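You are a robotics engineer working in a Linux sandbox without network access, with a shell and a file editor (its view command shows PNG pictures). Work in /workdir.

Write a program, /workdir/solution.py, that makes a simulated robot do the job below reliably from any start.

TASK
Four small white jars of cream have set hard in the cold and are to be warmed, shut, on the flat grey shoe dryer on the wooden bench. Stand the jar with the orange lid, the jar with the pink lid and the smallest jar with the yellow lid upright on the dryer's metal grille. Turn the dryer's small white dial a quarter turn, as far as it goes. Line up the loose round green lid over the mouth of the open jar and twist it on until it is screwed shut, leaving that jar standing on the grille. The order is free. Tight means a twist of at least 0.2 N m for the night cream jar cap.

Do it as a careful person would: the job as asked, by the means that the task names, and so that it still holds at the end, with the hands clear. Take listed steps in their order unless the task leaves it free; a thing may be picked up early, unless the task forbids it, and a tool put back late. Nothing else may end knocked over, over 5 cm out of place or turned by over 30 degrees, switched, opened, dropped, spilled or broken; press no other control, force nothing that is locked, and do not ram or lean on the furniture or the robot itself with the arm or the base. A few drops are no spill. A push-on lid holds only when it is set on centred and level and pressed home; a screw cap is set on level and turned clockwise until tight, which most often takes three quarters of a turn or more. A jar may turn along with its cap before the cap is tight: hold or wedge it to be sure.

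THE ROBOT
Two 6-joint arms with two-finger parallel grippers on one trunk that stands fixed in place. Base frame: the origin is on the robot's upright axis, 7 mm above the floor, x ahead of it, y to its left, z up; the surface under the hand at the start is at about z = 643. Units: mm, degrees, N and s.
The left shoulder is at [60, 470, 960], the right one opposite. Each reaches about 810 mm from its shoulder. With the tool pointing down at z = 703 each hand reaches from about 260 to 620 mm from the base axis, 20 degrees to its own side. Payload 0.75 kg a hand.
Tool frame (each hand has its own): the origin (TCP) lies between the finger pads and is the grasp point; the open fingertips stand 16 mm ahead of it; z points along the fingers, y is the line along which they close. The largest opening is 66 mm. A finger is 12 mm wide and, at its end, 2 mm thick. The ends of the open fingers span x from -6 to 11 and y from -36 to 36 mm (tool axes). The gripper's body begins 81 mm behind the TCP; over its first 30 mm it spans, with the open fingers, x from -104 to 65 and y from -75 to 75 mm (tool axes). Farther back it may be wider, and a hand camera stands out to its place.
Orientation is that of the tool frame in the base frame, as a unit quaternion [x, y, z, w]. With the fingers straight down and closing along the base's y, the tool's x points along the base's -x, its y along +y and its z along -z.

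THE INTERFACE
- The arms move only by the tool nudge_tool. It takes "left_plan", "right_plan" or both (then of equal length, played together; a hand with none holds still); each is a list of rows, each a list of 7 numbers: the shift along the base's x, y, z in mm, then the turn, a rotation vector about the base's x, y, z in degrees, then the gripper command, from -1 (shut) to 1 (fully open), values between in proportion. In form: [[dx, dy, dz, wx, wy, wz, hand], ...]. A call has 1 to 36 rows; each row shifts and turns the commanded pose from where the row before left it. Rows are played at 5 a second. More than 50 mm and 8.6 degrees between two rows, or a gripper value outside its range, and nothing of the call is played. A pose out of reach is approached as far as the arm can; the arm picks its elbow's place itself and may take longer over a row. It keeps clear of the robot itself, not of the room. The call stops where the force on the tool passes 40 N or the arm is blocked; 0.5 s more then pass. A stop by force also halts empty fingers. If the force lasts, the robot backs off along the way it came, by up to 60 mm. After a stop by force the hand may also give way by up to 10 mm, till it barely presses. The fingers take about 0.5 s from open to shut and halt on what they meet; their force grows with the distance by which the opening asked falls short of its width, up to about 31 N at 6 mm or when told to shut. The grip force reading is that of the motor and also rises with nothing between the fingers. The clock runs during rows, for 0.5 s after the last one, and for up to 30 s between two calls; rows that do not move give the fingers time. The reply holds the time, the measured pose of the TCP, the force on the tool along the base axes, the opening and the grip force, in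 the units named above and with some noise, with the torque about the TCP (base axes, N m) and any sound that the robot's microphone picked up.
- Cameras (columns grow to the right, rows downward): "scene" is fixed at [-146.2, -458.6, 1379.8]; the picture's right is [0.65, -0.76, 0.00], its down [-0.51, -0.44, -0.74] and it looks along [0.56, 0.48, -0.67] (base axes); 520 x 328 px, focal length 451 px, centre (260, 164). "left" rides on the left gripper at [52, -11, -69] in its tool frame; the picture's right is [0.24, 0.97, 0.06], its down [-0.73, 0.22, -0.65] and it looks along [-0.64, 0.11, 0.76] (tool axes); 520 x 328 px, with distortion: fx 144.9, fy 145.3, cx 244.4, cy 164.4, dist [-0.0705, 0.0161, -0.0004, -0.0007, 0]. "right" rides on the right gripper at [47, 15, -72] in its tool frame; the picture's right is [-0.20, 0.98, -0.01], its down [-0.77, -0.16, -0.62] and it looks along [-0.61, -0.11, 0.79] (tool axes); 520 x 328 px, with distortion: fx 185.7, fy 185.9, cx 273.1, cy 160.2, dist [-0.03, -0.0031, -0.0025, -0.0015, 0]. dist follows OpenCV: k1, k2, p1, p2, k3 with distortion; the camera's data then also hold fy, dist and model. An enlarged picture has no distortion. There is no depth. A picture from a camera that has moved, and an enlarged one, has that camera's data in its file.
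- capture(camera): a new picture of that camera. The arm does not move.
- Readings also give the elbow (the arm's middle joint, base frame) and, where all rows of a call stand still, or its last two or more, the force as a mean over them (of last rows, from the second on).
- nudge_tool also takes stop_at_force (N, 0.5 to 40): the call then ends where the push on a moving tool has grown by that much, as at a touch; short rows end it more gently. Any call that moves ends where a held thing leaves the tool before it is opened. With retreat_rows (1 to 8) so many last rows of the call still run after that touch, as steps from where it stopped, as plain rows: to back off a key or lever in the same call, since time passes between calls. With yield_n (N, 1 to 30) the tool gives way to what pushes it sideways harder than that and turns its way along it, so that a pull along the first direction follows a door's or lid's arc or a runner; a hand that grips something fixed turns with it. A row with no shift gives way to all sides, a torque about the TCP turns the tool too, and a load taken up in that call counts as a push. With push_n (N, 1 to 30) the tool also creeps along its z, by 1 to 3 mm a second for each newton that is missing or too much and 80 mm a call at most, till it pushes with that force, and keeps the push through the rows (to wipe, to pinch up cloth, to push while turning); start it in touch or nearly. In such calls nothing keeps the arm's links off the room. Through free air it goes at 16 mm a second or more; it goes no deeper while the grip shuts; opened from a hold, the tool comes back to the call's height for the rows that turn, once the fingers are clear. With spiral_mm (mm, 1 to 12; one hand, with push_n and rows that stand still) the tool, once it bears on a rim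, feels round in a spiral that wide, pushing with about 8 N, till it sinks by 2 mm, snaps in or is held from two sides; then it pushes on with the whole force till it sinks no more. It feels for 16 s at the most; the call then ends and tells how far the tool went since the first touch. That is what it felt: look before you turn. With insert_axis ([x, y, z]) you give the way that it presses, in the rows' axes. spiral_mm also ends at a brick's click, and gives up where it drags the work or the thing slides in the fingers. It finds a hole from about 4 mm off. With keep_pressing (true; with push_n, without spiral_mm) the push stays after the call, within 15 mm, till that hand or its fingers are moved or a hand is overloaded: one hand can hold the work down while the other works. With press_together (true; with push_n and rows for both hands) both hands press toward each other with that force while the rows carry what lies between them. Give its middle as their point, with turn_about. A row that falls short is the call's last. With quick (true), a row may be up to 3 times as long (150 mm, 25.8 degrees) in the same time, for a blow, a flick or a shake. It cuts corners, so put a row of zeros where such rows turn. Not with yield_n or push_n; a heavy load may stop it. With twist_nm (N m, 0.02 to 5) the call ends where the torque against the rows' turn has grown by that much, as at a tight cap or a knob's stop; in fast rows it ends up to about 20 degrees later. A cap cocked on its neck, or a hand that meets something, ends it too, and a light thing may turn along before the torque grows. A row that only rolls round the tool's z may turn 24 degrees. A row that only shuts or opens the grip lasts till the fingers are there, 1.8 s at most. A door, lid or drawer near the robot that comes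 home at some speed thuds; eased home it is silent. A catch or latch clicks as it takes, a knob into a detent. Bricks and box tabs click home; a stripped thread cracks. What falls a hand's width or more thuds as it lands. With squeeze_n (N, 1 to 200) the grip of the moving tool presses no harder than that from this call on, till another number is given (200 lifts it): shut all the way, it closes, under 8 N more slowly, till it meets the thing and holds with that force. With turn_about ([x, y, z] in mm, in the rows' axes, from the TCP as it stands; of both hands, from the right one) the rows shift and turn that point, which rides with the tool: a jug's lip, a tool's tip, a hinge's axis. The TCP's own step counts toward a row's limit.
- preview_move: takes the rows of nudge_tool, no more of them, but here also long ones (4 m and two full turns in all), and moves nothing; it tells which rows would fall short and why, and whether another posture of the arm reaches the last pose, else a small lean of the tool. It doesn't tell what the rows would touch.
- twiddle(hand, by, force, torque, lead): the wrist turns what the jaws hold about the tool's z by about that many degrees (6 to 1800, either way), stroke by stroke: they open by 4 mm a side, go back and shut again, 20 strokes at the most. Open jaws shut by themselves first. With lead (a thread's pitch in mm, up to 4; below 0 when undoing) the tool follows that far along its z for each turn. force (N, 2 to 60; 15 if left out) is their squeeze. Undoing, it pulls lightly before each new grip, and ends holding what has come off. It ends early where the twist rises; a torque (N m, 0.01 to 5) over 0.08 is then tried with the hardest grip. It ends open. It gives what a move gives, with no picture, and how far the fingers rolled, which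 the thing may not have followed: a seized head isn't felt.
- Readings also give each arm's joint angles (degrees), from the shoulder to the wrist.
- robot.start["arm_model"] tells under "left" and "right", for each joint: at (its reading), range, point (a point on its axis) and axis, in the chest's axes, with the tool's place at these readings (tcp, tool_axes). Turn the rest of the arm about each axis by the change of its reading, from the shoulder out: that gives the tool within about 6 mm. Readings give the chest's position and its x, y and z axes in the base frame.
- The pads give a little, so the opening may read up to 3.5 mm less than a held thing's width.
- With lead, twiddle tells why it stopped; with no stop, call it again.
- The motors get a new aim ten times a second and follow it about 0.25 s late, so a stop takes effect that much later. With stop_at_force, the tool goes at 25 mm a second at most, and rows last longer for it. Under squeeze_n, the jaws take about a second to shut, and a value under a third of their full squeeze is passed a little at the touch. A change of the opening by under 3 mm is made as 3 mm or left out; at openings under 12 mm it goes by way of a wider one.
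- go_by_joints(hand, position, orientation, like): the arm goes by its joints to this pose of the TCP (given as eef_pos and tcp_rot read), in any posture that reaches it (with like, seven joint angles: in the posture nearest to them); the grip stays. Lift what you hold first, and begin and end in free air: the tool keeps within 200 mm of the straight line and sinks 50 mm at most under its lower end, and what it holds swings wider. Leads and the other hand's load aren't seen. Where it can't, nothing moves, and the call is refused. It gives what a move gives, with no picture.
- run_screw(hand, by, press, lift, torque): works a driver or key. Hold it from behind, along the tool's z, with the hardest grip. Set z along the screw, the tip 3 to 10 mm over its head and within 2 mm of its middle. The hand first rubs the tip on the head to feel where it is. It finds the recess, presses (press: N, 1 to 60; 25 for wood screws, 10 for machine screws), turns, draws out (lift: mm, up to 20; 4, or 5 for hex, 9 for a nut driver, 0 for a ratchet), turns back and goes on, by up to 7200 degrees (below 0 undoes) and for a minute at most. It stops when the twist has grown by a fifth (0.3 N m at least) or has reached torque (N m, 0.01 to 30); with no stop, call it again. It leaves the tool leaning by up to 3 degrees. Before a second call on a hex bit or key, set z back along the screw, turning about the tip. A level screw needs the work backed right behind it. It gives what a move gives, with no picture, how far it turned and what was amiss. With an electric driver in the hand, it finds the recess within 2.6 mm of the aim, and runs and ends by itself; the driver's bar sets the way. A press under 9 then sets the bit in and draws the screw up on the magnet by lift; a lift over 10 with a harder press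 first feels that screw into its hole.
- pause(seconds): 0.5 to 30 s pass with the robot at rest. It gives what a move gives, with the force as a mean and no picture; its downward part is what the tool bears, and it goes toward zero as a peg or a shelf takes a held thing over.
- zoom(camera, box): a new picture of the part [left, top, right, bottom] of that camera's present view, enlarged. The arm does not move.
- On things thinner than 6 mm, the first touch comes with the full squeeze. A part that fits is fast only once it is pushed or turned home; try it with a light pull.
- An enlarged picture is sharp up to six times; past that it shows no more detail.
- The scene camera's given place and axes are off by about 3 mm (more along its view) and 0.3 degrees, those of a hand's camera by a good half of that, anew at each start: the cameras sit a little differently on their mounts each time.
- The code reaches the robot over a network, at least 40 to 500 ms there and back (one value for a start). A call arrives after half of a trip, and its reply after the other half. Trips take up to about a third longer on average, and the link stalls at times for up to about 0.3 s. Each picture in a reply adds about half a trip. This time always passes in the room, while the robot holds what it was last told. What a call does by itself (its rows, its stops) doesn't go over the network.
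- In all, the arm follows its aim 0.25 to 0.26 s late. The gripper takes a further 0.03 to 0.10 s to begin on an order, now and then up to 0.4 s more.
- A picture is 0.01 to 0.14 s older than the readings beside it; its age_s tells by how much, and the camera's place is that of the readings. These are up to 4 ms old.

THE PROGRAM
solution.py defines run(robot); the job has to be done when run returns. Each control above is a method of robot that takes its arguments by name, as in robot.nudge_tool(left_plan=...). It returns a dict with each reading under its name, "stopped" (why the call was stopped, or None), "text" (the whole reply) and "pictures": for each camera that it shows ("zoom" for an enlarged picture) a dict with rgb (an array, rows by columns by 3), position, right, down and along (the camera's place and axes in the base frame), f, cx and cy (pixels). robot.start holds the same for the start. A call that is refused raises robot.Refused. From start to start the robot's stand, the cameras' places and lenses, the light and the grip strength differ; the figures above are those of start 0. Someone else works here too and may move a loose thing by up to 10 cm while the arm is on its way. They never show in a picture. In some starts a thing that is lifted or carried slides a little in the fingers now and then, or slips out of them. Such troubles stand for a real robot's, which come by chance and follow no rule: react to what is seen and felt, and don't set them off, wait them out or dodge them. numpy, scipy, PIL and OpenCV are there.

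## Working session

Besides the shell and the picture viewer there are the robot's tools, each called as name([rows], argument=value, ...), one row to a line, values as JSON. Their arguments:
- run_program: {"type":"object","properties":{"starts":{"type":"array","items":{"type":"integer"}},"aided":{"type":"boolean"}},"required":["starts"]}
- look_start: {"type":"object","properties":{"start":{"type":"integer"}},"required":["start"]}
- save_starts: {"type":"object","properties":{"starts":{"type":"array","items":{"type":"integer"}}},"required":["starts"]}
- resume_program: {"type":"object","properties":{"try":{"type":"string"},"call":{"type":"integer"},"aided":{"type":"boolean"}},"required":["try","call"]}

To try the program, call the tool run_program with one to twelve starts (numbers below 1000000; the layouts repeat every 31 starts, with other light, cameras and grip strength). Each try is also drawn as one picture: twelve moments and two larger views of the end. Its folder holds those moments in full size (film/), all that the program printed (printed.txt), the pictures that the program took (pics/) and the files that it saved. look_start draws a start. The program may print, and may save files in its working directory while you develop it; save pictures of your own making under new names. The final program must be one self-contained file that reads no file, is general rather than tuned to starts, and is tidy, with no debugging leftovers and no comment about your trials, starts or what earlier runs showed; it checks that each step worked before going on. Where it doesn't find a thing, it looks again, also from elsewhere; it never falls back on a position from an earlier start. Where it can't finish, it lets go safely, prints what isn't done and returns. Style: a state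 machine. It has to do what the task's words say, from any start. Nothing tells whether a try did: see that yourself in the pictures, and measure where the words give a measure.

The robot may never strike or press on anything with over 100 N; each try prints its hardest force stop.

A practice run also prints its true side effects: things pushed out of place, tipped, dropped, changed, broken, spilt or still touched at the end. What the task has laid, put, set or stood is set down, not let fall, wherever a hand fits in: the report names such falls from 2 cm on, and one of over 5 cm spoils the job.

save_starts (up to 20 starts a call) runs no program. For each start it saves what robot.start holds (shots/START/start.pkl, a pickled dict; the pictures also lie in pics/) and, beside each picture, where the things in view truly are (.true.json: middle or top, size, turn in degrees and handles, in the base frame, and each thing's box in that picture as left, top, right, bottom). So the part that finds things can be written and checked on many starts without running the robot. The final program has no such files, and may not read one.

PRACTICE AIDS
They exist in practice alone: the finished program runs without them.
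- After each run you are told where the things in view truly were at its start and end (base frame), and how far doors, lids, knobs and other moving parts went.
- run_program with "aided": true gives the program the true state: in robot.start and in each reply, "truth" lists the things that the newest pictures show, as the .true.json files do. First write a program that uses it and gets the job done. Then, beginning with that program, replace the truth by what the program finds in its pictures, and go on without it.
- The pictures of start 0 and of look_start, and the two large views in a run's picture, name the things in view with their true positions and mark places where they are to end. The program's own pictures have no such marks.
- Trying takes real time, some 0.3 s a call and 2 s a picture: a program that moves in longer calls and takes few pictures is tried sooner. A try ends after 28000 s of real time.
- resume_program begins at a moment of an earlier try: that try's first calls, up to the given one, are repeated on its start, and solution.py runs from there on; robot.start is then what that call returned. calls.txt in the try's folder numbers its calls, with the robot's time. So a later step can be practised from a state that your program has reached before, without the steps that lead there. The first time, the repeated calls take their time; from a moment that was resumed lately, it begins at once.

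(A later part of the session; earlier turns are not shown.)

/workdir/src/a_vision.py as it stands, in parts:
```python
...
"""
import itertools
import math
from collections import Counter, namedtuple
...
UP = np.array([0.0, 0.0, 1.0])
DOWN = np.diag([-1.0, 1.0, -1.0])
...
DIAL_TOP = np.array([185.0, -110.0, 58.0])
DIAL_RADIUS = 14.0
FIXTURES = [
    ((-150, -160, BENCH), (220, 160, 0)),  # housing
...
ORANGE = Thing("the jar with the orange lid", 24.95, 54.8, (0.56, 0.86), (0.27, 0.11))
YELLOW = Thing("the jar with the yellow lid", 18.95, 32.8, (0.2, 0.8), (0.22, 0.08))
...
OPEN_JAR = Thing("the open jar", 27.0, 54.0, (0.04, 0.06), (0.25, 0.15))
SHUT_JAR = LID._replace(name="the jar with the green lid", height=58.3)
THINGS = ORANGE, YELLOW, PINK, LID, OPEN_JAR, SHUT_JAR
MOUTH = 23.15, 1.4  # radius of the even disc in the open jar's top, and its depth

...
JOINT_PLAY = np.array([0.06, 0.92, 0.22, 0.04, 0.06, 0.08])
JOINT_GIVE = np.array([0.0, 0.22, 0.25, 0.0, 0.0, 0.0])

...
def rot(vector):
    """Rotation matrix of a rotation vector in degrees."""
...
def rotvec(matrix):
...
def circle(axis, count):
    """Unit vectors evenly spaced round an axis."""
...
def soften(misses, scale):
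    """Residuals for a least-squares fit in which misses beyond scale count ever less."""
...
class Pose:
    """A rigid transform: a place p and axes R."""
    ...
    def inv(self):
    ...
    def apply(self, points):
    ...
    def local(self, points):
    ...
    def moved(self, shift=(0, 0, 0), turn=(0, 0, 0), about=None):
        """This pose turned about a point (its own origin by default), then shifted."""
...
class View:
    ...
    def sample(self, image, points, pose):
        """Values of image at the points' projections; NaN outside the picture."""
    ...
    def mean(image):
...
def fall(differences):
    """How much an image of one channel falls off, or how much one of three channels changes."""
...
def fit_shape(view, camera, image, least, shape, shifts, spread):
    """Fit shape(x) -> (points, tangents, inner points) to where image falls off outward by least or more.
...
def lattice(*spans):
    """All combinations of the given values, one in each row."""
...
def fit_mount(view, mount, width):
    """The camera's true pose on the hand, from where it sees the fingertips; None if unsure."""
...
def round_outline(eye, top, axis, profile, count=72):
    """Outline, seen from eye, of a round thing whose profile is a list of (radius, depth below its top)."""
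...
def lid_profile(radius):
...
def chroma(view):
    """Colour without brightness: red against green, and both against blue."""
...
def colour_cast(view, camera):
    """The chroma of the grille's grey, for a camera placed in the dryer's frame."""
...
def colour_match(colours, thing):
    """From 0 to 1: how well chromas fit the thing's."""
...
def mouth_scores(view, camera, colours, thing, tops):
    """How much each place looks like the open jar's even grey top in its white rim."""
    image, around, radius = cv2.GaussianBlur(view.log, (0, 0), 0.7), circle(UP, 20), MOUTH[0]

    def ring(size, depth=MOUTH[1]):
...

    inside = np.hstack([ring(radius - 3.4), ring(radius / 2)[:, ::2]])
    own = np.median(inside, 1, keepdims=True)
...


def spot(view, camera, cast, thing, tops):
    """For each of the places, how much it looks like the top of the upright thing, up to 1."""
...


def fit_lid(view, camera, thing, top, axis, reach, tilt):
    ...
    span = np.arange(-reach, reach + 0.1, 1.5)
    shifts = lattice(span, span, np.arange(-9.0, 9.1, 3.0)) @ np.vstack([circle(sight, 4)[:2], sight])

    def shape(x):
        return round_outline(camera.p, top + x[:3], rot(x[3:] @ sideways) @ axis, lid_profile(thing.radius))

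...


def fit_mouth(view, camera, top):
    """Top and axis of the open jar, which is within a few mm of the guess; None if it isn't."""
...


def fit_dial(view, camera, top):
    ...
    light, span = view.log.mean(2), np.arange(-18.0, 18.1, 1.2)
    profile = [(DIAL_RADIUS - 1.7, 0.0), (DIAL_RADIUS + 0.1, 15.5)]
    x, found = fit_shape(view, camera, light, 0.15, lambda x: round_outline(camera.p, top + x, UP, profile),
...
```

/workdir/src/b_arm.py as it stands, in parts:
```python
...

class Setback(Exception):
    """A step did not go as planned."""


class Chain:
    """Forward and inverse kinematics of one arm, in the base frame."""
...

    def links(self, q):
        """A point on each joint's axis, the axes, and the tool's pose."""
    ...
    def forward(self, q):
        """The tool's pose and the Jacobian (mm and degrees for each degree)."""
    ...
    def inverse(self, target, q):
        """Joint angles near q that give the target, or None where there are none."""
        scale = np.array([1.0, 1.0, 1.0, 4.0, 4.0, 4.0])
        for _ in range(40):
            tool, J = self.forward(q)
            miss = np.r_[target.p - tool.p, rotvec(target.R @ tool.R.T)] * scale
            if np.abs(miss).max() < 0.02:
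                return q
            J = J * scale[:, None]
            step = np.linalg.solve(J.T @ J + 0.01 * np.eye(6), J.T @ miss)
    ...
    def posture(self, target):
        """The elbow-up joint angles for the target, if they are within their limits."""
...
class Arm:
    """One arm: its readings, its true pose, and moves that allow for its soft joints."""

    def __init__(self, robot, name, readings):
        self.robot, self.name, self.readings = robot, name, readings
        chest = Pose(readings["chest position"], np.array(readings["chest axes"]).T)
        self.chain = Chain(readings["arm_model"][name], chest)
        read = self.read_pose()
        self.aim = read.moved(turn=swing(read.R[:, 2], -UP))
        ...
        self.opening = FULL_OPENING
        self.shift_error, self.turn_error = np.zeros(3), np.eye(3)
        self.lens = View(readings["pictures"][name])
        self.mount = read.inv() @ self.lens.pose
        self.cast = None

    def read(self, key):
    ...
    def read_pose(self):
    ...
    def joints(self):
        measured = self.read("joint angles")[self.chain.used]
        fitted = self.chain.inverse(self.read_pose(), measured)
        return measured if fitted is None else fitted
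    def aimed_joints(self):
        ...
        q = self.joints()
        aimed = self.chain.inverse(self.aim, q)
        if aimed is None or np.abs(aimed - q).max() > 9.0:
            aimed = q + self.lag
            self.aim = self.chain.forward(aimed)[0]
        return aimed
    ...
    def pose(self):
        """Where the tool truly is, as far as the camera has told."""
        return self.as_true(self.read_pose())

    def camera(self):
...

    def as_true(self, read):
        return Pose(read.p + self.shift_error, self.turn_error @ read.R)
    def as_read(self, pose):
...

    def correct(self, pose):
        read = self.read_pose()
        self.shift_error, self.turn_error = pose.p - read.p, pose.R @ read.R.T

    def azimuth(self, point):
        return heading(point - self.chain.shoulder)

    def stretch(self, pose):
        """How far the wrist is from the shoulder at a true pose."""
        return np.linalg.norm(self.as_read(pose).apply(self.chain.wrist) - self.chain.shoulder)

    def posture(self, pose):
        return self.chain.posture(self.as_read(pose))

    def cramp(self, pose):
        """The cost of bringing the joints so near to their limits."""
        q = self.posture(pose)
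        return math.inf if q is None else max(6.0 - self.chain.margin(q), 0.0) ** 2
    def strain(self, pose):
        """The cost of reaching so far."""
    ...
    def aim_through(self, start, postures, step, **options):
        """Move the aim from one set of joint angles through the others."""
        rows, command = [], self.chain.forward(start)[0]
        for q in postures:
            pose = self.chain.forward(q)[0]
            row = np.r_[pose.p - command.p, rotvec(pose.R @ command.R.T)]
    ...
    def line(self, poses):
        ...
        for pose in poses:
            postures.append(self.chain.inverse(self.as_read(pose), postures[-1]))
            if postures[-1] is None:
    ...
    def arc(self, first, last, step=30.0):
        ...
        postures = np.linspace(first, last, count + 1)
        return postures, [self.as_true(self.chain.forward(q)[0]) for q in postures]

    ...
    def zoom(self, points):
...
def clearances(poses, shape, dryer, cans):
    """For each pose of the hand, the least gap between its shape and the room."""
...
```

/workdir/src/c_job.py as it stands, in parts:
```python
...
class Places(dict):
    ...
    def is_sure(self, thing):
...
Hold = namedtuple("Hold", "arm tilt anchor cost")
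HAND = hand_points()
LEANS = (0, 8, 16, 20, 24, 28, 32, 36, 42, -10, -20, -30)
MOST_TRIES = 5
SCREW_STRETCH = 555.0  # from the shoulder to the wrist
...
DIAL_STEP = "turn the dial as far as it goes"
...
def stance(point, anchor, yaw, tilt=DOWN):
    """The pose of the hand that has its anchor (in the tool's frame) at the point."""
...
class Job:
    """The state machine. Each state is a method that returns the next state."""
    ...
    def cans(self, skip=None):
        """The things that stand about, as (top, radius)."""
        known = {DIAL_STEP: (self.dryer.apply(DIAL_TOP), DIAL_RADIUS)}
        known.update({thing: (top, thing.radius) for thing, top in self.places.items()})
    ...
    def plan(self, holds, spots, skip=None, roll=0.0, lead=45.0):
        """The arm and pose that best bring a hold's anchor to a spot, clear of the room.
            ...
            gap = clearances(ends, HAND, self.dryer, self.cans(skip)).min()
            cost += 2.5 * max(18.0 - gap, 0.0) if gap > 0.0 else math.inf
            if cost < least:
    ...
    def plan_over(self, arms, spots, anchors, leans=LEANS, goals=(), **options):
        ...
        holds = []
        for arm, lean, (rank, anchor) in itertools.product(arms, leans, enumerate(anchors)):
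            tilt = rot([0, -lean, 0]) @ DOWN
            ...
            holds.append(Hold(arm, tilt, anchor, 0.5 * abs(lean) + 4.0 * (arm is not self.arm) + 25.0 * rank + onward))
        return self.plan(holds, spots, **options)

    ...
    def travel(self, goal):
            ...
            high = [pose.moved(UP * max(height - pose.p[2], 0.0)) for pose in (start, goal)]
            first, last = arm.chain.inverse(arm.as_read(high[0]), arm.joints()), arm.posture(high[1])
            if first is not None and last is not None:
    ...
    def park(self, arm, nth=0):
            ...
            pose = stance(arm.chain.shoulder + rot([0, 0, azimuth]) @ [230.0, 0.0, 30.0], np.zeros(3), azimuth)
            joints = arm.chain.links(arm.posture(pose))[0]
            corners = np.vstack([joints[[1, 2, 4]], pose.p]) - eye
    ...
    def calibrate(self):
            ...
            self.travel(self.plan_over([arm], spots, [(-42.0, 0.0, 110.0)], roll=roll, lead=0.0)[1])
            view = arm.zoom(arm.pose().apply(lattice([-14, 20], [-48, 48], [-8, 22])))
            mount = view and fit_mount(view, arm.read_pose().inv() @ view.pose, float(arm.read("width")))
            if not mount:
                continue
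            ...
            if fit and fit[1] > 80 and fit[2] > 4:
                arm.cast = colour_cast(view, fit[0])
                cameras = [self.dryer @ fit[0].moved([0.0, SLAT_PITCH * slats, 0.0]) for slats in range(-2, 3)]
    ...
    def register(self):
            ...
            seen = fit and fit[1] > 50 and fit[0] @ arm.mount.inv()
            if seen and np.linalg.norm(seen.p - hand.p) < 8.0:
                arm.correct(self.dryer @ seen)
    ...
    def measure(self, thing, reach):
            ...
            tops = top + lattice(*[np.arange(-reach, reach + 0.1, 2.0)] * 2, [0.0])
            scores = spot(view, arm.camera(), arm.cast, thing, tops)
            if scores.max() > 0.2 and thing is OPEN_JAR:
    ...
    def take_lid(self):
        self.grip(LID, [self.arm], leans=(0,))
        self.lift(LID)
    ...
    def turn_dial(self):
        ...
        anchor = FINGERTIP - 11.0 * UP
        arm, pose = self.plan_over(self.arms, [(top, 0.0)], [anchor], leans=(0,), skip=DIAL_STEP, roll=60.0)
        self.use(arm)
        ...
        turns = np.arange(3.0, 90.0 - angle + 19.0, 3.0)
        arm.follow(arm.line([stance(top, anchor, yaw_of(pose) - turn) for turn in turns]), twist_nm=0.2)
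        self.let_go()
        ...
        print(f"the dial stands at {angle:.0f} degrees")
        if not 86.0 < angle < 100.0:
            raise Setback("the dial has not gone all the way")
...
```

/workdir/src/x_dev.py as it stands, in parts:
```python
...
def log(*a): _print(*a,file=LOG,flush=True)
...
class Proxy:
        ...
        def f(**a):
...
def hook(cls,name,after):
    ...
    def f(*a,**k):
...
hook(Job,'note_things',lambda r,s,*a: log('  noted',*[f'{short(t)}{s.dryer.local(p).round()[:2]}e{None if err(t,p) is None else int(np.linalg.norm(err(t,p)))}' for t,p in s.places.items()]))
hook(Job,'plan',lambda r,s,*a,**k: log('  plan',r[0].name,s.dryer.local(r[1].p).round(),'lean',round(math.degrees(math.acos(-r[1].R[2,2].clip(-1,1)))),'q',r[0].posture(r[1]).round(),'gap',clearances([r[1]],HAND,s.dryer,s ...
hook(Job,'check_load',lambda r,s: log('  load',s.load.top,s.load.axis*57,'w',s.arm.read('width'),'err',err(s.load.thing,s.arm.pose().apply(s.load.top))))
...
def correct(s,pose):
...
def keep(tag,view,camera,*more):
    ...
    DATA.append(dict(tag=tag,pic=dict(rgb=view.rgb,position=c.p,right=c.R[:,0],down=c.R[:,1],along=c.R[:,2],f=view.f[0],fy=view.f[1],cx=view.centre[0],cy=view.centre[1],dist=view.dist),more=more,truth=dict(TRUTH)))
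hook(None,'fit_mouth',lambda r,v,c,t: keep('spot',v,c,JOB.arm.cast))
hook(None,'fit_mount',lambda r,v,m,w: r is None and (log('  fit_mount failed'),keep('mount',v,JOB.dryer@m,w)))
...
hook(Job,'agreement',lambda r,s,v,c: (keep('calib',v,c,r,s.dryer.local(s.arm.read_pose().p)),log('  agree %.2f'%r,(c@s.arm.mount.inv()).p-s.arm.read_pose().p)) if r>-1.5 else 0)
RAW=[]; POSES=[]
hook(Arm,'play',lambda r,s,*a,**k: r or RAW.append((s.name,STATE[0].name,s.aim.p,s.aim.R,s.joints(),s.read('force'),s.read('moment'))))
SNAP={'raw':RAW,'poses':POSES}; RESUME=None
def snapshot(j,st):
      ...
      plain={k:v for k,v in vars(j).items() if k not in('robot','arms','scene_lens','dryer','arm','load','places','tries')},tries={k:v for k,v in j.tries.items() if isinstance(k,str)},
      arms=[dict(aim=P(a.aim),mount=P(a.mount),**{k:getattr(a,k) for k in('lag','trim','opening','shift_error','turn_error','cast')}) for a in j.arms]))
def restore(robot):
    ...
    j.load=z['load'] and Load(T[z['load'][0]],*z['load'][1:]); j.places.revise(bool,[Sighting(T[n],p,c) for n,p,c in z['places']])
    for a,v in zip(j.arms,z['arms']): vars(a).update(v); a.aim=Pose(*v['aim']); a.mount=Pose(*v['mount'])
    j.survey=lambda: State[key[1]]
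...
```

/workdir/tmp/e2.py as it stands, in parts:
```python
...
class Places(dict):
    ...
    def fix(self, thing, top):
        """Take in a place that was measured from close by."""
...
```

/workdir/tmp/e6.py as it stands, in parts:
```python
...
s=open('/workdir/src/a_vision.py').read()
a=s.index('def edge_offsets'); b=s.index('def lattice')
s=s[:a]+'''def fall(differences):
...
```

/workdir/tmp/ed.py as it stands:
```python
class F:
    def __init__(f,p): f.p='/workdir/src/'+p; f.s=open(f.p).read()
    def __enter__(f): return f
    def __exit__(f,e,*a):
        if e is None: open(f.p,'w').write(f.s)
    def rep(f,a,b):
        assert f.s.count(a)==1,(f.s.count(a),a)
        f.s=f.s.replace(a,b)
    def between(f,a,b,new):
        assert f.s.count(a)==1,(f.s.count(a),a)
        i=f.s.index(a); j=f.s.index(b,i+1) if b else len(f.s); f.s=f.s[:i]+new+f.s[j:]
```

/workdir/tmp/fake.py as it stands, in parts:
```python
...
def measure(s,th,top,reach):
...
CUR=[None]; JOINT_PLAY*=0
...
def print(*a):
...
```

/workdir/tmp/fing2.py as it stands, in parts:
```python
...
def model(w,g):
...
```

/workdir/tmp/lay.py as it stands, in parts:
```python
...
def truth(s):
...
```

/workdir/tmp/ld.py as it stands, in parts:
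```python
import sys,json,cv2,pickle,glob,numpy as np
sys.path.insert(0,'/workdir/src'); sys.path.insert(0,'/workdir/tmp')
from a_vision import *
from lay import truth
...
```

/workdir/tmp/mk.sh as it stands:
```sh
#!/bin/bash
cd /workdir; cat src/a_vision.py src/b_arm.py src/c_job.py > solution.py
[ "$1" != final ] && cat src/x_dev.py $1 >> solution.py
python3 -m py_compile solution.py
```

```bash
cd /workdir && cat > tmp/e3.py <<'E'
from ed import F
with F('a_vision.py') as f:
    f.rep("import itertools\n","import copy\nimport itertools\n")
    f.rep("JOINT_GIVE =","JOINT_ERROR = np.array([0.7, 0.5, 0.4, 2.0, 1.3, 2.0])\nJOINT_GIVE =")
    f.between("    inside = np.hstack([ring(radius - 3.4)","def spot(",'''    inside = np.array([ring(radius * share) for share in (0.87, 0.65, 0.43, 0.2)])
    rough = np.maximum(fall(inside[:-1] - inside[1:]), fall(inside - np.roll(inside, 1, 2))[:-1])
    smooth = (np.exp(-0.5 * (rough / 0.09) ** 2) * np.isfinite(inside[0, ..., 0])).mean((0, 2))
    edge = np.tanh(np.maximum(fall(ring(radius + 2.1) - inside[0]), fall(ring(radius + 5.6) - inside[0])) / 0.15)
    grey = colour_match(view.sample(colours, tops[:, None] + 8.0 * around, camera).mean(1), thing)
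    return (smooth * edge.mean(1)) ** 2 * grey


''')
    f.rep('''looks like the open jar's even grey top in its white rim."""''','''looks like the smooth grey disc of foil in the open jar's top."""''')
    f.rep("radius of the even disc in the open jar's top","radius of the foil in the open jar's top")
    f.between("    shifts = lattice(span, span, np.arange(-9.0, 9.1, 3.0))","def fit_mouth(",'''    shifts = lattice(span, span) @ circle(sight, 4)[:2]

    def shape(x):
        return round_outline(camera.p, top + x[:3], rot(x[3:] @ sideways) @ axis, lid_profile(thing.radius))

    fits = []
    for depth in (0.0, -5.0, 5.0, -10.0, 10.0):
        x, found = fit_shape(view, camera, image, 0.15, shape, shifts + depth * sight, [10.0] * 3 + [tilt] * 2)
        fits.append((found.mean(), x))
        if found.mean() > 0.88:
            break
    share, x = max(fits, key=lambda fit: fit[0])
    return (top + x[:3], rot(x[3:] @ sideways) @ axis) if share > 0.5 else None


''')
with F('b_arm.py') as f:
    f.rep('''    def links(self, q):''','''    def adjusted(self, offsets, frame):
        """This chain with offsets added to its joints' readings, and moved as a whole."""
        chain = copy.copy(self)
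        chain.at, chain.points, chain.axes = self.at - offsets, frame.apply(self.points), self.axes @ frame.R.T
        chain.tool, chain.shoulder = frame @ self.tool, chain.points[1]
        return chain

    def links(self, q):''')
    f.rep('''        self.chain = Chain(readings["arm_model"][name], chest)
''','''        self.model = self.chain = Chain(readings["arm_model"][name], chest)
        self.fixes = []
''')
    f.rep('''    """One arm: its readings, its true pose, and moves that allow for its soft joints."""
''','''    """One arm: its readings, its true pose, and moves that allow for its soft joints.

    Its model gives poses as they are read and commanded, its chain as they truly are.
    """
''')
    f.rep('''        self.shift_error, self.turn_error = np.zeros(3), np.eye(3)
''','')
    f.rep("        self.cast = None\n","        self.cast = self.zoom_cast = None\n")
    f.rep('''[self.chain.used]
        fitted = self.chain.inverse(''','''[self.model.used]
        fitted = self.model.inverse(''')
    f.rep("aimed = self.chain.inverse(self.aim, q)","aimed = self.model.inverse(self.aim, q)")
    f.rep("self.aim = self.chain.forward(aimed)[0]","self.aim = self.model.forward(aimed)[0]")
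    f.rep("return self.as_true(self.read_pose())","return self.chain.forward(self.joints())[0]")
    f.between("    def as_true(self, read):","    def azimuth(",'''    def correct(self, pose):
        """Take in a true pose of the tool, and learn the joints' errors from all such poses."""
        self.fixes = [(self.joints(), pose), *self.fixes[:19]]

        def chain(x):
            return self.model.adjusted(x[:6], Pose(np.zeros(3), np.eye(3)).moved(x[6:9], UP * x[9], pose.p))

        def residuals(x):
            trial = chain(x)
            misses = [pose_miss(seen, trial.forward(q)[0]) for q, seen in self.fixes]
            return np.r_[soften(np.ravel(misses), 1.5), x / np.r_[JOINT_ERROR, 5.0, 7.0, 6.0, 0.6]]

        learnt = chain(least_squares(residuals, np.zeros(10), max_nfev=8, method="dogbox", x_scale=20.0).x)
        self.chain = learnt.adjusted(0.0, pose @ learnt.forward(self.fixes[0][0])[0].inv())

''')
    f.rep("self.as_read(pose).apply(self.chain.wrist)","pose.apply(self.chain.wrist)")
    f.rep('''    def posture(self, pose):
        return self.chain.posture(self.as_read(pose))

''','')
    f.rep("q = self.posture(pose)","q = self.chain.posture(pose)")
    f.rep('''[], self.chain.forward(start)[0]
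        for q in postures:
            pose = self.chain.forward(q)[0]''','''[], self.model.forward(start)[0]
        for q in postures:
            pose = self.model.forward(q)[0]''')
    f.rep("self.chain.inverse(self.as_read(pose), postures[-1])","self.chain.inverse(pose, postures[-1])")
    f.rep("[self.as_true(self.chain.forward(q)[0]) for q in postures]","[self.chain.forward(q)[0] for q in postures]")
    f.rep('''        scale = np.array([1.0, 1.0, 1.0, 4.0, 4.0, 4.0])
''','')
    f.rep("miss = np.r_[target.p - tool.p, rotvec(target.R @ tool.R.T)] * scale","miss = pose_miss(target, tool)")
    f.rep("J = J * scale[:, None]","J = J * POSE_WEIGHTS[:, None]")
    f.rep('''class Setback(Exception):
    """A step did not go as planned."""
''','''POSE_WEIGHTS = np.array([1.0, 1.0, 1.0, 4.0, 4.0, 4.0])


class Setback(Exception):
    """A step did not go as planned."""


def pose_miss(target, pose):
    """The shift and the turn from a pose to a target, weighted to be of like size."""
    return np.r_[target.p - pose.p, rotvec(target.R @ pose.R.T)] * POSE_WEIGHTS
''')
    f.rep("arms\n\n\nPOSE_W","arms\n\nPOSE_W")
with F('c_job.py') as f:
    f.rep("arm.chain.inverse(arm.as_read(high[0]), arm.joints()), arm.posture(high[1])","arm.chain.inverse(high[0], arm.joints()), arm.chain.posture(high[1])")
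    f.rep("arm.chain.links(arm.posture(pose))","arm.chain.links(arm.chain.posture(pose))")
    f.rep('''            view = arm.zoom(arm.pose().apply(lattice([-14, 20], [-48, 48], [-8, 22])))
            mount = view and fit_mount(view, arm.read_pose().inv() @ view.pose, float(arm.read("width")))
''','''            close = arm.zoom(arm.pose().apply(lattice([-14, 20], [-48, 48], [-8, 22])))
            mount = close and fit_mount(close, arm.read_pose().inv() @ close.pose, float(arm.read("width")))
''')
    f.rep("arm.cast = colour_cast(view, fit[0])","arm.cast, arm.zoom_cast = colour_cast(view, fit[0]), colour_cast(close, fit[0])")
    f.rep("scores = spot(view, arm.camera(), arm.cast, thing, tops)","scores = spot(view, arm.camera(), arm.zoom_cast, thing, tops)")
    f.rep("if seen and np.linalg.norm(seen.p - hand.p) < 8.0:","if seen and (np.abs(seen.p - hand.p) < [16.0, 9.0, 9.0]).all():")
    f.between('''        known = {DIAL_STEP:''',"    def shape(",'''        doubted = [(s.thing, s.top) for s in self.places.mistakes if not self.places.is_sure(s.thing)]
        things = [(DIAL, self.dryer.apply(DIAL_TOP)), *self.places.items(), *doubted]
        return [(top, thing.radius) for thing, top in things if thing is not skip]

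''')
    f.rep('''"""The things that stand about, as (top, radius)."""''','''"""The things that may stand about, as (top, radius)."""''')
    f.rep("skip=DIAL_STEP","skip=DIAL")
    f.s=f.s.replace("DIAL_RADIUS","DIAL.radius")
    f.rep("twist_nm=0.2)","twist_nm=0.35)")
    f.rep("if not 86.0 < angle < 100.0:","if not 89.0 - self.tries[DIAL_STEP] < angle < 100.0:")
with F('a_vision.py') as f:
    f.rep("DIAL_RADIUS = 14.0\n","")
    f.s=f.s.replace("DIAL_RADIUS + 0.1, 15.5","DIAL.radius + 0.1, DIAL.height").replace("DIAL_RADIUS","DIAL.radius")
    f.rep("THINGS = ORANGE",'DIAL = OPEN_JAR._replace(name="the dial", radius=14.0, height=15.8)\nTHINGS = ORANGE')
with F('x_dev.py') as f:
    f.rep("r[0].posture(r[1])","r[0].chain.posture(r[1])")
    f.rep("'shift_error','turn_error','cast')}","'zoom_cast','cast')},fixes=[(q,P(p)) for q,p in a.fixes],chain=(a.chain.at,a.chain.points,a.chain.axes,P(a.chain.tool))")
    f.rep("a.mount=Pose(*v['mount'])","a.mount=Pose(*v['mount']); a.fixes=[(q,Pose(*p)) for q,p in a.fixes]; c=a.chain=copy.copy(a.model); c.at,c.points,c.axes,t=v['chain']; c.tool=Pose(*t); c.shoulder=c.points[1]")
    f.rep("hook(None,'fit_mouth'","hook(None,'spot',lambda r,v,c,cast,th,tops: 27<len(tops)<2000 and (COL.append((th.name,v.sample(chroma(v),tops[r.argmax()][None],c)[0]-cast,r.max())),r.max()<.45 and (log('   weak spot %.2f'%r.max()),keep('weak',v,c,th.name,cast,JOB.dryer.local(tops.mean(0))))))\nhook(None,'fit_mouth'")
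    f.rep("POSES=[]\n","POSES=[]; COL=[]\n"); f.rep("'poses':POSES","'poses':POSES,'col':COL")
    f.rep("keep('spot',v,c,JOB.arm.cast)","keep('spot',v,c,JOB.arm.zoom_cast)")
E
cd tmp && python3 e3.py && cd .. && bash tmp/mk.sh && python3 tmp/t7.py | sed 's/  dial.*//' ; cat tmp/fake.py
```

```text
019_start2/ | 0.79/0.30 d2 0.3s | 0.75/0.19 d2 [ 1.6 -0.5  0.2]
020_start0/ | 0.65/0.32 d2 0.3s | 0.65/0.13 d3 [-0.4  0.1  0.3] | 0.63/0.16 d1 [-0.6  0.2  0.3] | 0.60/0.14 d2 [-0.3 -0.5  0.1] | 0.66/0.18 d3 [ 0.2 -0.5  0.1]
020_start10 | 0.83/0.31 d1 0.3s | 0.81/0.24 d2 [ 0.6 -1.   0.2] | 0.79/0.20 d2 [ 0.4 -0.7  0.3] | 0.79/0.20 d3 [ 1.3 -0.4  0.5] | 0.80/0.20 d1 [ 1.4 -1.4  0.6]
020_start5/ | 0.66/0.40 d3 0.3s | 0.51/0.14 d3 [-0.1  0.1  0. ]
020_start6/ | 0.74/0.38 d2 0.3s | 0.87/0.16 d1 [-0.1 -0.1 -0.1]
021_start10 | 0.83/0.31 d1 0.2s | 0.81/0.24 d3 [ 0.8 -1.3 -0. ] | 0.80/0.17 d2 [-0.  -0.1  0.9] | 0.82/0.17 d2 [ 0.6 -0.2  0.4] | 0.82/0.17 d1 [-0.1  0.3 -0.3]
021_start13 | 0.84/0.29 d2 0.2s | 0.89/0.16 d4 [ 2.  -0.2  0.3]
021_start18 | 0.64/0.44 d2 0.2s | 0.59/0.11 d2 [-0.  -1.7  0.1]
021_start20 | 0.72/0.38 d2 0.2s | 0.70/0.15 d2 [0.  0.1 0. ]
021_start36 | 0.75/0.33 d3 0.2s | 0.81/0.16 d2 [0.2 0.2 0.2]
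"""Planning-only check: an ideal robot and perfect sight."""
import sys,pickle,json,time,traceback
sys.path.insert(0,'/workdir/tmp')
from lay import truth
exec(compile(''.join(open(f'/workdir/src/{n}.py').read() for n in('a_vision','b_arm','c_job')),'solution.py','exec'))
np.set_printoptions(precision=0,suppress=True,linewidth=200)
N={PINK:('face cream jar cap',(-195,-115)),ORANGE:('chest rub jar cap',(300,-125)),YELLOW:('lip balm jar cap',(310,-5)),LID:('night cream jar cap',(90,-95)),OPEN_JAR:('night cream jar',(-80,-95))}
class Robot:
    class Refused(Exception): pass
    def __init__(s,n): s.start=pickle.load(open(f'/workdir/shots/{n}/start.pkl','rb'))
def play(s,rows,**o):
    for r in rows:
        s.aim=s.aim.moved(r[:3],r[3:6])
        q=s.chain.inverse(s.aim,s.q)
        if q is None or (q<s.chain.limits[:,0]).any() or (q>s.chain.limits[:,1]).any(): OUT.add(f'LIMIT {CUR[0]} {q}' if not any(o.startswith(f'LIMIT {CUR[0]}') for o in OUT) else '')
        if q is not None: s.q=q
    s.readings[s.name+'_eef_pos']=s.aim.p; s.readings[s.name+'_tcp_rot']=Rotation.from_matrix(s.aim.R).as_quat()
Arm.play=play; Arm.joints=lambda s:s.q
def bear(s,f,turn=0,*a,**k):
    for _ in range(4): s.play([np.r_[0,0,0,s.aim.R[:,2]*turn/4]])
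Arm.bear=bear; Arm.twist=lambda s:.4 if CUR[0]=='TIGHTEN' and s.pose().p[2]<JOB.dryer.p[2]+78 else 0.; Arm.lower=lambda s,a,b:s.glide(s.pose().moved(-8*UP))
Arm.set_opening=lambda s,o,**k: 2*JOB.r-1
Job.register=Job.check_load=lambda s:None
def measure(s,th,top,reach):
    s.r=th.radius; u,v,z=s.dryer.local(top); top=np.r_[top[:2],s.dryer.p[2]+th.height+(0 if -150<u<220 and abs(v)<160 else BENCH)]
    return top
Job.measure=measure
def calibrate(s):
    s.travel(s.calibration_pose(0.0) if hasattr(s,'calibration_pose') else s.plan_over([s.arm],[(s.dryer.apply([u,v,0.]),0.1*math.hypot(u,v+20)) for u in(-60,0,60) for v in(-70,-20)],[(-42.,0,110)],lead=0.)[1]); s.arm.cast=0
Job.calibrate=calibrate
def read_dial(s,top): s.r=16; s.nd=getattr(s,'nd',-1)+1; return top,90.*(s.nd>0)
Job.read_dial=read_dial
def survey(s):
    for a in s.arms: s.park(a)
    return State.CHOOSE
Job.survey=survey
CUR=[None]; JOINT_PLAY*=0
for st in State:
    if hasattr(Job,st.name.lower()):
        def mk(st,old):
            def f(s): CUR[0]=st.name; return old(s)
            return f
        setattr(Job,st.name.lower(),mk(st,getattr(Job,st.name.lower())))
_plan=Job.plan
def plan(s,*a,**k):
    r=_plan(s,*a,**k); L.append(f"{r[0].name[0]}{round(math.degrees(math.acos(-r[1].R[2,2].clip(-1,1))))}"); return r
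Job.plan=plan
_p=print
def print(*a):
    if 'N m' not in a[0] and 'dial stands' not in a[0]: "Not done" in a[0] or OUT.add(JOB.step.replace("the jar with the ","")[:12]+":"+a[0].replace('there is no clear way','NCW').replace('the jar with the ','')[:60])
def one(n,seed=None):
    global JOB,OUT,L
    OUT=set(); L=[]; T=truth(n); g=T['shoe dryer grille']; j=JOB=Job(Robot(n)); j.dryer=Pose(g['top'],rot([0,0,g['yaw']]))
    for a in j.arms: a.q=a.chain.inverse(a.aim,a.read('joint angles')[a.chain.used]); a.play([])
    for th,(name,uv) in N.items():
        j.places[th]=measure(j,th,np.array(T[name]['centre']) if name in T else j.dryer.apply([*uv,0]),0)
    note=''
    if seed is not None:
        rng=np.random.default_rng(seed*100+n); th=list(N)[(seed+n)%5]
        for _ in range(500):
            p=measure(j,th,j.places[th]+rot([0,0,rng.uniform(0,360)])[0]*rng.uniform(50,100),0); u,v,z=j.dryer.local(p); r=th.radius+8
            ok=(abs(u)<150-r and abs(v)<160-r) if th in(LID,OPEN_JAR) else (-240+r<u<430-r and v>-180+r and not -150-r<u<220+r)
            if ok and all(apart(p,o)>t.radius+r+5 for t,o in j.places.items() if t is not th): j.places[th]=p; note=f'{th.name.split()[-2]}{int(u),int(v)}'; break
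    try: j.run()
    except Exception: OUT.add(traceback.format_exc()[-400:])
    return n,note,' '.join(L),sorted(OUT-{''})
if __name__=='__main__':
    from multiprocessing import Pool
    seeds=[None] if sys.argv[1]=='-' else range(int(sys.argv[1]))
    res=Pool(2).starmap(one,[(n,s) for s in seeds for n in([int(a) for a in sys.argv[2:]] or range(31))])
    for r in res:
        if r[3] or sys.argv[2:]: _p(*(r if sys.argv[2:] else (r[0],r[1],str(r[3])[:150])))
    _p(sum(bool(r[3]) for r in res),'of',len(res))
```

```bash
cd /workdir && python3 - <<'E'
s=open('tmp/fake.py').read()
s=s.replace("Job.measure=measure","""def meas(s,th,reach): s.places.fix(th,measure(s,th,s.places[th],0)); return True
Job.measure=meas""")
s=s.replace("""        j.places[th]=measure(j,th,np.array(T[name]['centre']) if name in T else j.dryer.apply([*uv,0]),0)""","""        j.places.fix(th,measure(j,th,np.array(T[name]['centre']) if name in T else j.dryer.apply([*uv,0]),0))""")
s=s.replace("j.places[th]=p; note","j.places.fix(th,p); note")
s=s.replace("th=list(N)[(seed+n)%5]","th=YELLOW if JIT else list(N)[(seed+n)%5]").replace("rng.uniform(50,100)","(rng.uniform(5,20) if JIT else rng.uniform(50,100))")
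s=s.replace("CUR=[None]","import os; JIT=os.environ.get('JIT')\nCUR=[None]")
s=s.replace("""-1,1))))}"); return r""","""-1,1))))}"); g=clearances([r[1]],HAND,s.dryer,s.cans(k.get('skip')))[0]
    if g<4 and k.get('skip') is not DIAL: OUT.add(f'gap {g:.0f} {CUR[0]} {s.step[19:29]}')
    return r""")
open('tmp/fake.py','w').write(s)
E
python3 - <<'E'
import sys; sys.path.insert(0,'tmp')
from ld import *
import os,collections
R=collections.defaultdict(list)
for s in sorted(int(x) for x in os.listdir('shots')):
    T=truth(s); D=dryer(T)
    for n,t in T.items():
        if 'centre' in t and not n.endswith('cap'): R[n].append(D.local(t['centre']))
for n,a in R.items(): a=np.array(a); print(n,len(a),a.min(0).round(),a.max(0).round(),T.get(n,{}).get('size'))
E
time OMP_NUM_THREADS=1 JIT=1 python3 tmp/fake.py 2 | cut -c1-200
```

```text
chest rub jar 40 [ 286. -140.  -25.] [ 316. -113.  -24.] [48.0, 46.0, 51.0]
lip balm jar 39 [287. -28. -36.] [315.  -1. -35.] [36.0, 34.0, 29.0]
face cream jar 40 [-199. -127.  -26.] [-189. -101.  -25.] [56.0, 53.0, 49.0]
shoe dryer dial 40 [ 184. -112.   49.] [ 186. -108.   50.] None
night cream jar 40 [-81. -96.  27.] [-79. -94.  28.] [54.0, 51.0, 54.0]
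shoe polisher switch 26 [469. -96.  40.] [471. -88.  40.] None
shoe dryer plug 24 [278. 220. 150.] [282. 226. 150.] [36.0, 40.0, 43.0]
shoe polisher 26 [569. -20.  50.] [571. -10.  50.] [280.0, 180.0, 200.0]
shoe dryer cord 23 [262. 196.   6.] [266. 201.   7.] None
shoe dryer 38 [34. -1. -5.] [36.  1. -5.] [370.0, 320.0, 90.0]
rubber duck 16 [-195.  113.  -13.] [-184.  188.  -12.] None
polisher brush 4 [644. -21.  85.] [645. -12.  85.] None
5 yellow(288, -1) ['stand yellow:TAKE_JAR: NCW to bring a hand there']
10 yellow(309, -6) ['gap 2 TAKE_JAR the pink l']
13 yellow(305, 1) ['gap 0 TAKE_JAR the yellow']
5 yellow(276, -15) ['stand yellow:TAKE_JAR: NCW to bring a hand there']
10 yellow(306, -2) ['gap 2 TAKE_JAR the pink l']
5 of 62
real	0m52.746s
user	1m43.724s
sys	0m0.201s
```

```bash
cd /workdir && cat > tmp/e4.py <<'E'
from ed import F
with F('c_job.py') as f:
    f.rep("LEANS = (0, 8, 16, 20, 24, 28, 32, 36, 42, -10, -20, -30)\n","STRAIGHT = [(0, 0)]\nLEANS = list(itertools.product((0, 8, 16, 20, 24, 28, 32, 36, 42, -10, -20, -30), (0, -10, 10, -20, 20)))\n")
    f.s=f.s.replace("leans=(0,)","leans=STRAIGHT")
    f.between("        for arm, lean, (rank, anchor) in","        return self.plan(holds",'''        for arm, (lean, bank), (rank, anchor) in itertools.product(arms, leans, enumerate(anchors)):
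            tilt = rot([bank, 0, 0]) @ rot([0, -lean, 0]) @ DOWN
            cost = 0.5 * abs(lean) + 2.5 * abs(bank) + 4.0 * (arm is not self.arm) + 25.0 * rank
            onward = min((0.5 * cost + arm.strain(stance(goal + UP * 100.0, anchor, arm.azimuth(goal), tilt))
                          for goal, cost in goals), default=0.0)
            holds.append(Hold(arm, tilt, anchor, cost + onward))
''')
E
cd tmp && python3 e4.py && cd .. && sed -i 's/-1,1))))}"); g=/-1,1))))}"+("b%d"%round(57*r[1].R[2,1]) if abs(r[1].R[2,1])>.05 else "")); g=/' tmp/fake.py && time OMP_NUM_THREADS=1 JIT=1 python3 tmp/fake.py 3 5 10 13 | cut -c1-200
```

```text
5 yellow(288, -1) l0 l0 l0 l0 l0 l16 l16 l22b-19 l22b-19 l0 l0 l0 []
10 yellow(309, -6) r8 r20 r20 r0 r0 r0 r0 r20 r20 r0 r0 r16 r16 r33b-10 r33b-10 r0 []
13 yellow(305, 1) l0 l0 l0 l0 l0 l0 l0 l28 l28 l0 l0 l0 ['gap 0 TAKE_JAR the yellow']
5 yellow(276, -15) l0 l0 l0 l0 l0 l16 l16 l22b-10 l22b-10 l0 l0 l0 ['gap 2 TAKE_JAR the yellow']
10 yellow(306, -2) r8 r20 r20 r0 r0 r0 r0 r20 r20 r0 r0 r16 r16 r33b-10 r33b-10 r0 []
13 yellow(312, -14) l0 l0 l0 l0 l0 l0 l0 l24 l24 l0 l0 l0 []
5 yellow(297, -8) l0 l0 l0 l0 l0 l16 l16 l32 l32 l0 l0 l0 ['gap 1 TAKE_JAR the yellow']
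10 yellow(296, -16) r8 r20 r20 r0 r0 r0 r0 r20 r20 r0 r0 r16 r16 r33b-10 r33b-10 r0 []
13 yellow(290, -12) l0 l0 l0 l0 l0 l0 l0 l24 l24 l0 l0 l0 ['gap 4 TAKE_JAR the yellow']
4 of 9
real	0m16.884s
user	0m30.666s
sys	0m0.155s
```

```bash
cd /workdir && cat > tmp/e4.py <<'E'
from ed import F
with F('c_job.py') as f:
    f.rep("cost += 2.5 * max(18.0 - gap, 0.0) if gap > 0.0 else math.inf","cost += np.interp(gap, [0.0, 7.0, 18.0], [90.0, 28.0, 0.0], left=math.inf)")
E
cd tmp && python3 e4.py && cd .. && time OMP_NUM_THREADS=1 JIT=1 python3 tmp/fake.py 3 5 10 13 | cut -c1-200; echo "VERBOSE=True" > tmp/r.py; bash tmp/mk.sh tmp/r.py
```

```text
5 yellow(288, -1) l0 l0 l0 l0 l0 l16 l16 l22b-19 l22b-19 l0 l0 l0 []
10 yellow(309, -6) r8 r20 r20 r0 r0 r0 r0 r20 r20 r0 r0 r16 r16 r33b-10 r33b-10 r0 []
13 yellow(305, 1) l0 l0 l0 l0 l0 l0 l0 l24 l24 l0 l0 l0 []
5 yellow(276, -15) l0 l0 l0 l0 l0 l16 l16 l22b-19 l22b-19 l0 l0 l0 []
10 yellow(306, -2) r8 r20 r20 r0 r0 r0 r0 r20 r20 r0 r0 r16 r16 r33b-10 r33b-10 r0 []
13 yellow(312, -14) l0 l0 l0 l0 l0 l0 l0 l20 l20 l0 l0 l0 []
5 yellow(297, -8) l0 l0 l0 l0 l0 l16 l16 l30b10 l30b10 l0 l0 l0 []
10 yellow(296, -16) r8 r20 r20 r0 r0 r0 r0 r20 r20 r0 r0 r16 r16 r33b-10 r33b-10 r0 []
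13 yellow(290, -12) l0 l0 l0 l0 l0 l0 l0 l14b-10 l14b-10 l0 l0 l0 []
0 of 9
real	0m18.391s
user	0m32.815s
sys	0m0.133s
```

run_program(starts=[1,3,10,36], aided=true)

```text
start 1: the program ran to its end; ended at 549 s after 396 calls; force stops 1, the hardest at 40 N; side effects: none; picture: runs/028_start1/film.png
truly, at the start (base frame, mm): chest rub jar middle [415.0, -341.0, 668.0], turned -155.0 degrees; shoe dryer grille top [491.0, -31.0, 693.0], turned -83.0 degrees; lip balm jar middle [523.0, -325.0, 657.0], turned -170.0 degrees; face cream jar middle [341.0, 146.0, 667.0], turned -166.0 degrees; shoe dryer dial middle [405.0, -228.0, 742.0], turned to 0.0 degrees (shut 0.0, open 90.0); night cream jar middle [387.0, 37.0, 720.0], turned -173.0 degrees; chest rub jar cap middle [415.0, -341.0, 691.0], turned -155.0 degrees; night cream jar cap middle [408.0, -132.0, 699.0], turned -173.0 degrees; face cream jar cap middle [341.0, 146.0, 689.0], turned -166.0 degrees; lip balm jar cap middle [523.0, -325.0, 669.0], turned -170.0 degrees; shoe dryer middle [496.0, -66.0, 688.0], turned -83.0 degrees; rubber duck middle [591.0, 168.0, 680.0], turned -179.0 degrees; shoe polisher middle [545.0, -598.0, 743.0], turned -83.0 degrees; shoe dryer plug middle [747.0, -282.0, 843.0], turned -83.0 degrees; shoe dryer cord middle [720.0, -269.0, 699.0]
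truly, at the end (base frame, mm): chest rub jar middle [455.0, -94.0, 718.0], turned -172.0 degrees; shoe dryer grille top [491.0, -31.0, 693.0], turned -83.0 degrees; lip balm jar middle [386.0, -43.0, 707.0], turned -135.0 degrees; face cream jar middle [496.0, 69.0, 717.0], turned -107.0 degrees; shoe dryer dial middle [405.0, -228.0, 742.0], turned to 90.0 degrees (shut 0.0, open 90.0); night cream jar middle [398.0, 38.0, 720.0], turned -5.0 degrees; shoe polisher switch middle [457.0, -508.0, 733.0], slid to -0.0 (shut 0.0, open 12.0); shoe polisher middle [545.0, -598.0, 743.0], turned -83.0 degrees; polisher brush middle [554.0, -672.0, 778.0], turned to 0.0 degrees (shut 0.0, open 360.0)
truly, parts that move: shoe dryer dial turns from 0 (shut) to 90 (open) degrees: 0 at the start, 0 to 90 on the way, 90 at the end; shoe polisher switch slides from 0 (shut) to 12 (open) mm: -0 at the start, -0 to -0 on the way, -0 at the end; polisher brush turns from 0 (shut) to 360 (open) degrees: 0 at the start, 0 to 0 on the way, 0 at the end
a stroke ends early: stopped in row 5 (right hand): the force on the tool passed its limit at 40 N (the readings are from after the stop); the commanded pose is now the measured one
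the lid takes a twist of 0.29 N m
the dial stands at 90 degrees

start 3: the program ran to its end; ended at 352 s after 294 calls; force stops 0; side effects: none; picture: runs/028_start3/film.png
truly, at the start (base frame, mm): chest rub jar middle [319.0, -387.0, 672.0], turned 173.0 degrees; shoe dryer grille top [424.0, -86.0, 697.0], turned -86.0 degrees; lip balm jar middle [422.0, -393.0, 661.0], turned 167.0 degrees; face cream jar middle [295.0, 100.0, 671.0], turned 170.0 degrees; shoe dryer dial middle [325.0, -278.0, 746.0], turned to 0.0 degrees (shut 0.0, open 90.0); night cream jar middle [324.0, -12.0, 724.0], turned -176.0 degrees; chest rub jar cap middle [319.0, -387.0, 695.0], turned 173.0 degrees; night cream jar cap middle [334.0, -182.0, 703.0], turned -176.0 degrees; face cream jar cap middle [295.0, 100.0, 693.0], turned 170.0 degrees; lip balm jar cap middle [422.0, -393.0, 673.0], turned 167.0 degrees; rubber duck middle [545.0, 109.0, 684.0], turned -136.0 degrees; shoe dryer middle [426.0, -121.0, 692.0], turned -86.0 degrees; shoe polisher switch middle [361.0, -561.0, 737.0], slid to -0.0 (shut 0.0, open 12.0); shoe dryer plug middle [663.0, -352.0, 847.0], turned -86.0 degrees; shoe polisher middle [444.0, -656.0, 747.0], turned -86.0 degrees; shoe dryer cord middle [638.0, -338.0, 703.0]
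truly, at the end (base frame, mm): chest rub jar middle [403.0, -146.0, 722.0], turned -111.0 degrees; shoe dryer grille top [424.0, -86.0, 697.0], turned -86.0 degrees; lip balm jar middle [506.0, -161.0, 711.0], turned -170.0 degrees; face cream jar middle [411.0, 12.0, 721.0], turned -167.0 degrees; shoe dryer dial middle [325.0, -278.0, 746.0], turned to 90.0 degrees (shut 0.0, open 90.0); night cream jar middle [312.0, -7.0, 724.0], turned 26.0 degrees; chest rub jar cap middle [403.0, -146.0, 745.0], turned -111.0 degrees; night cream jar cap middle [312.0, -7.0, 749.0], turned -133.0 degrees; shoe dryer middle [426.0, -121.0, 692.0], turned -86.0 degrees; shoe polisher switch middle [361.0, -561.0, 737.0], slid to -0.0 (shut 0.0, open 12.0); lip balm jar cap middle [506.0, -161.0, 723.0], turned -170.0 degrees; face cream jar cap middle [411.0, 12.0, 743.0], turned -167.0 degrees
truly, parts that move: shoe dryer dial turns from 0 (shut) to 90 (open) degrees: 0 at the start, 0 to 90 on the way, 90 at the end; shoe polisher switch slides from 0 (shut) to 12 (open) mm: -0 at the start, -0 to -0 on the way, -0 at the end; polisher brush turns from 0 (shut) to 360 (open) degrees: 0 at the start, 0 to 0 on the way, 0 at the end
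the lid takes a twist of 0.41 N m
the dial stands at 90 degrees

start 10: the program ran to its end; ended at 385 s after 306 calls; force stops 0; side effects: none; picture: runs/028_start10/film.png
truly, at the start (base frame, mm): chest rub jar middle [516.0, -493.0, 680.0], turned 175.0 degrees; shoe dryer grille top [640.0, -179.0, 705.0], turned -88.0 degrees; lip balm jar middle [637.0, -491.0, 669.0], turned -169.0 degrees; face cream jar middle [516.0, 14.0, 679.0], turned -177.0 degrees; shoe dryer dial middle [535.0, -367.0, 754.0], turned to 0.0 degrees (shut 0.0, open 90.0); night cream jar middle [543.0, -102.0, 732.0], turned -178.0 degrees; chest rub jar cap middle [516.0, -493.0, 703.0], turned 175.0 degrees; night cream jar cap middle [548.0, -272.0, 711.0], turned -178.0 degrees; face cream jar cap middle [516.0, 14.0, 701.0], turned -177.0 degrees; lip balm jar cap middle [637.0, -491.0, 681.0], turned -169.0 degrees; shoe polisher middle [640.0, -750.0, 755.0], turned -88.0 degrees; shoe dryer middle [641.0, -214.0, 700.0], turned -88.0 degrees
truly, at the end (base frame, mm): chest rub jar middle [557.0, -240.0, 730.0], turned -158.0 degrees; lip balm jar middle [641.0, -254.0, 719.0], turned -147.0 degrees; face cream jar middle [635.0, -157.0, 729.0], turned 147.0 degrees; shoe dryer dial middle [535.0, -367.0, 754.0], turned to 90.0 degrees (shut 0.0, open 90.0); night cream jar middle [532.0, -102.0, 732.0], turned 44.0 degrees; shoe polisher switch middle [561.0, -652.0, 745.0], slid to -0.0 (shut 0.0, open 12.0); chest rub jar cap middle [557.0, -240.0, 753.0], turned -158.0 degrees
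truly, parts that move: shoe dryer dial turns from 0 (shut) to 90 (open) degrees: 0 at the start, 0 to 90 on the way, 90 at the end; shoe polisher switch slides from 0 (shut) to 12 (open) mm: -0 at the start, -0 to -0 on the way, -0 at the end; polisher brush turns from 0 (shut) to 360 (open) degrees: 0 at the start, 0 to 0 on the way, 0 at the end
the lid takes a twist of 0.41 N m
the dial stands at 90 degrees

start 36: the program ran to its end; ended at 302 s after 241 calls; force stops 0; side effects: none; picture: runs/028_start36/film.png
truly, at the start (base frame, mm): chest rub jar middle [632.0, 297.0, 684.0], turned -129.0 degrees; shoe dryer grille top [511.0, 604.0, 708.0], turned -47.0 degrees; lip balm jar middle [701.0, 376.0, 673.0], turned -134.0 degrees; face cream jar middle [304.0, 670.0, 683.0], turned -146.0 degrees; shoe dryer dial middle [558.0, 394.0, 757.0], turned to 0.0 degrees (shut 0.0, open 90.0); night cream jar middle [387.0, 597.0, 735.0], turned -137.0 degrees; night cream jar cap middle [504.0, 474.0, 714.0], turned -137.0 degrees; face cream jar cap middle [304.0, 670.0, 705.0], turned -146.0 degrees; shoe dryer middle [535.0, 579.0, 703.0], turned -47.0 degrees; chest rub jar cap middle [632.0, 297.0, 707.0], turned -129.0 degrees
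truly, at the end (base frame, mm): chest rub jar middle [536.0, 542.0, 734.0], turned -114.0 degrees; shoe dryer grille top [511.0, 604.0, 708.0], turned -47.0 degrees; lip balm jar middle [522.0, 643.0, 723.0], turned 125.0 degrees; face cream jar middle [439.0, 673.0, 733.0], turned -76.0 degrees; shoe dryer dial middle [558.0, 394.0, 757.0], turned to 90.0 degrees (shut 0.0, open 90.0); night cream jar middle [369.0, 602.0, 735.0], turned 89.0 degrees; night cream jar cap middle [369.0, 602.0, 760.0], turned -60.0 degrees; face cream jar cap middle [439.0, 673.0, 755.0], turned -76.0 degrees; chest rub jar cap middle [536.0, 542.0, 757.0], turned -114.0 degrees; lip balm jar cap middle [522.0, 643.0, 735.0], turned 125.0 degrees; shoe dryer middle [535.0, 579.0, 703.0], turned -47.0 degrees
truly, parts that move: shoe dryer dial turns from 0 (shut) to 90 (open) degrees: 0 at the start, 0 to 90 on the way, 90 at the end; shoe polisher switch slides from 0 (shut) to 12 (open) mm: -0 at the start, -0 to -0 on the way, -0 at the end; polisher brush turns from 0 (shut) to 360 (open) degrees: 0 at the start, 0 to 0 on the way, 0 at the end
the lid takes a twist of 0.29 N m
the dial stands at 90 degrees
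```

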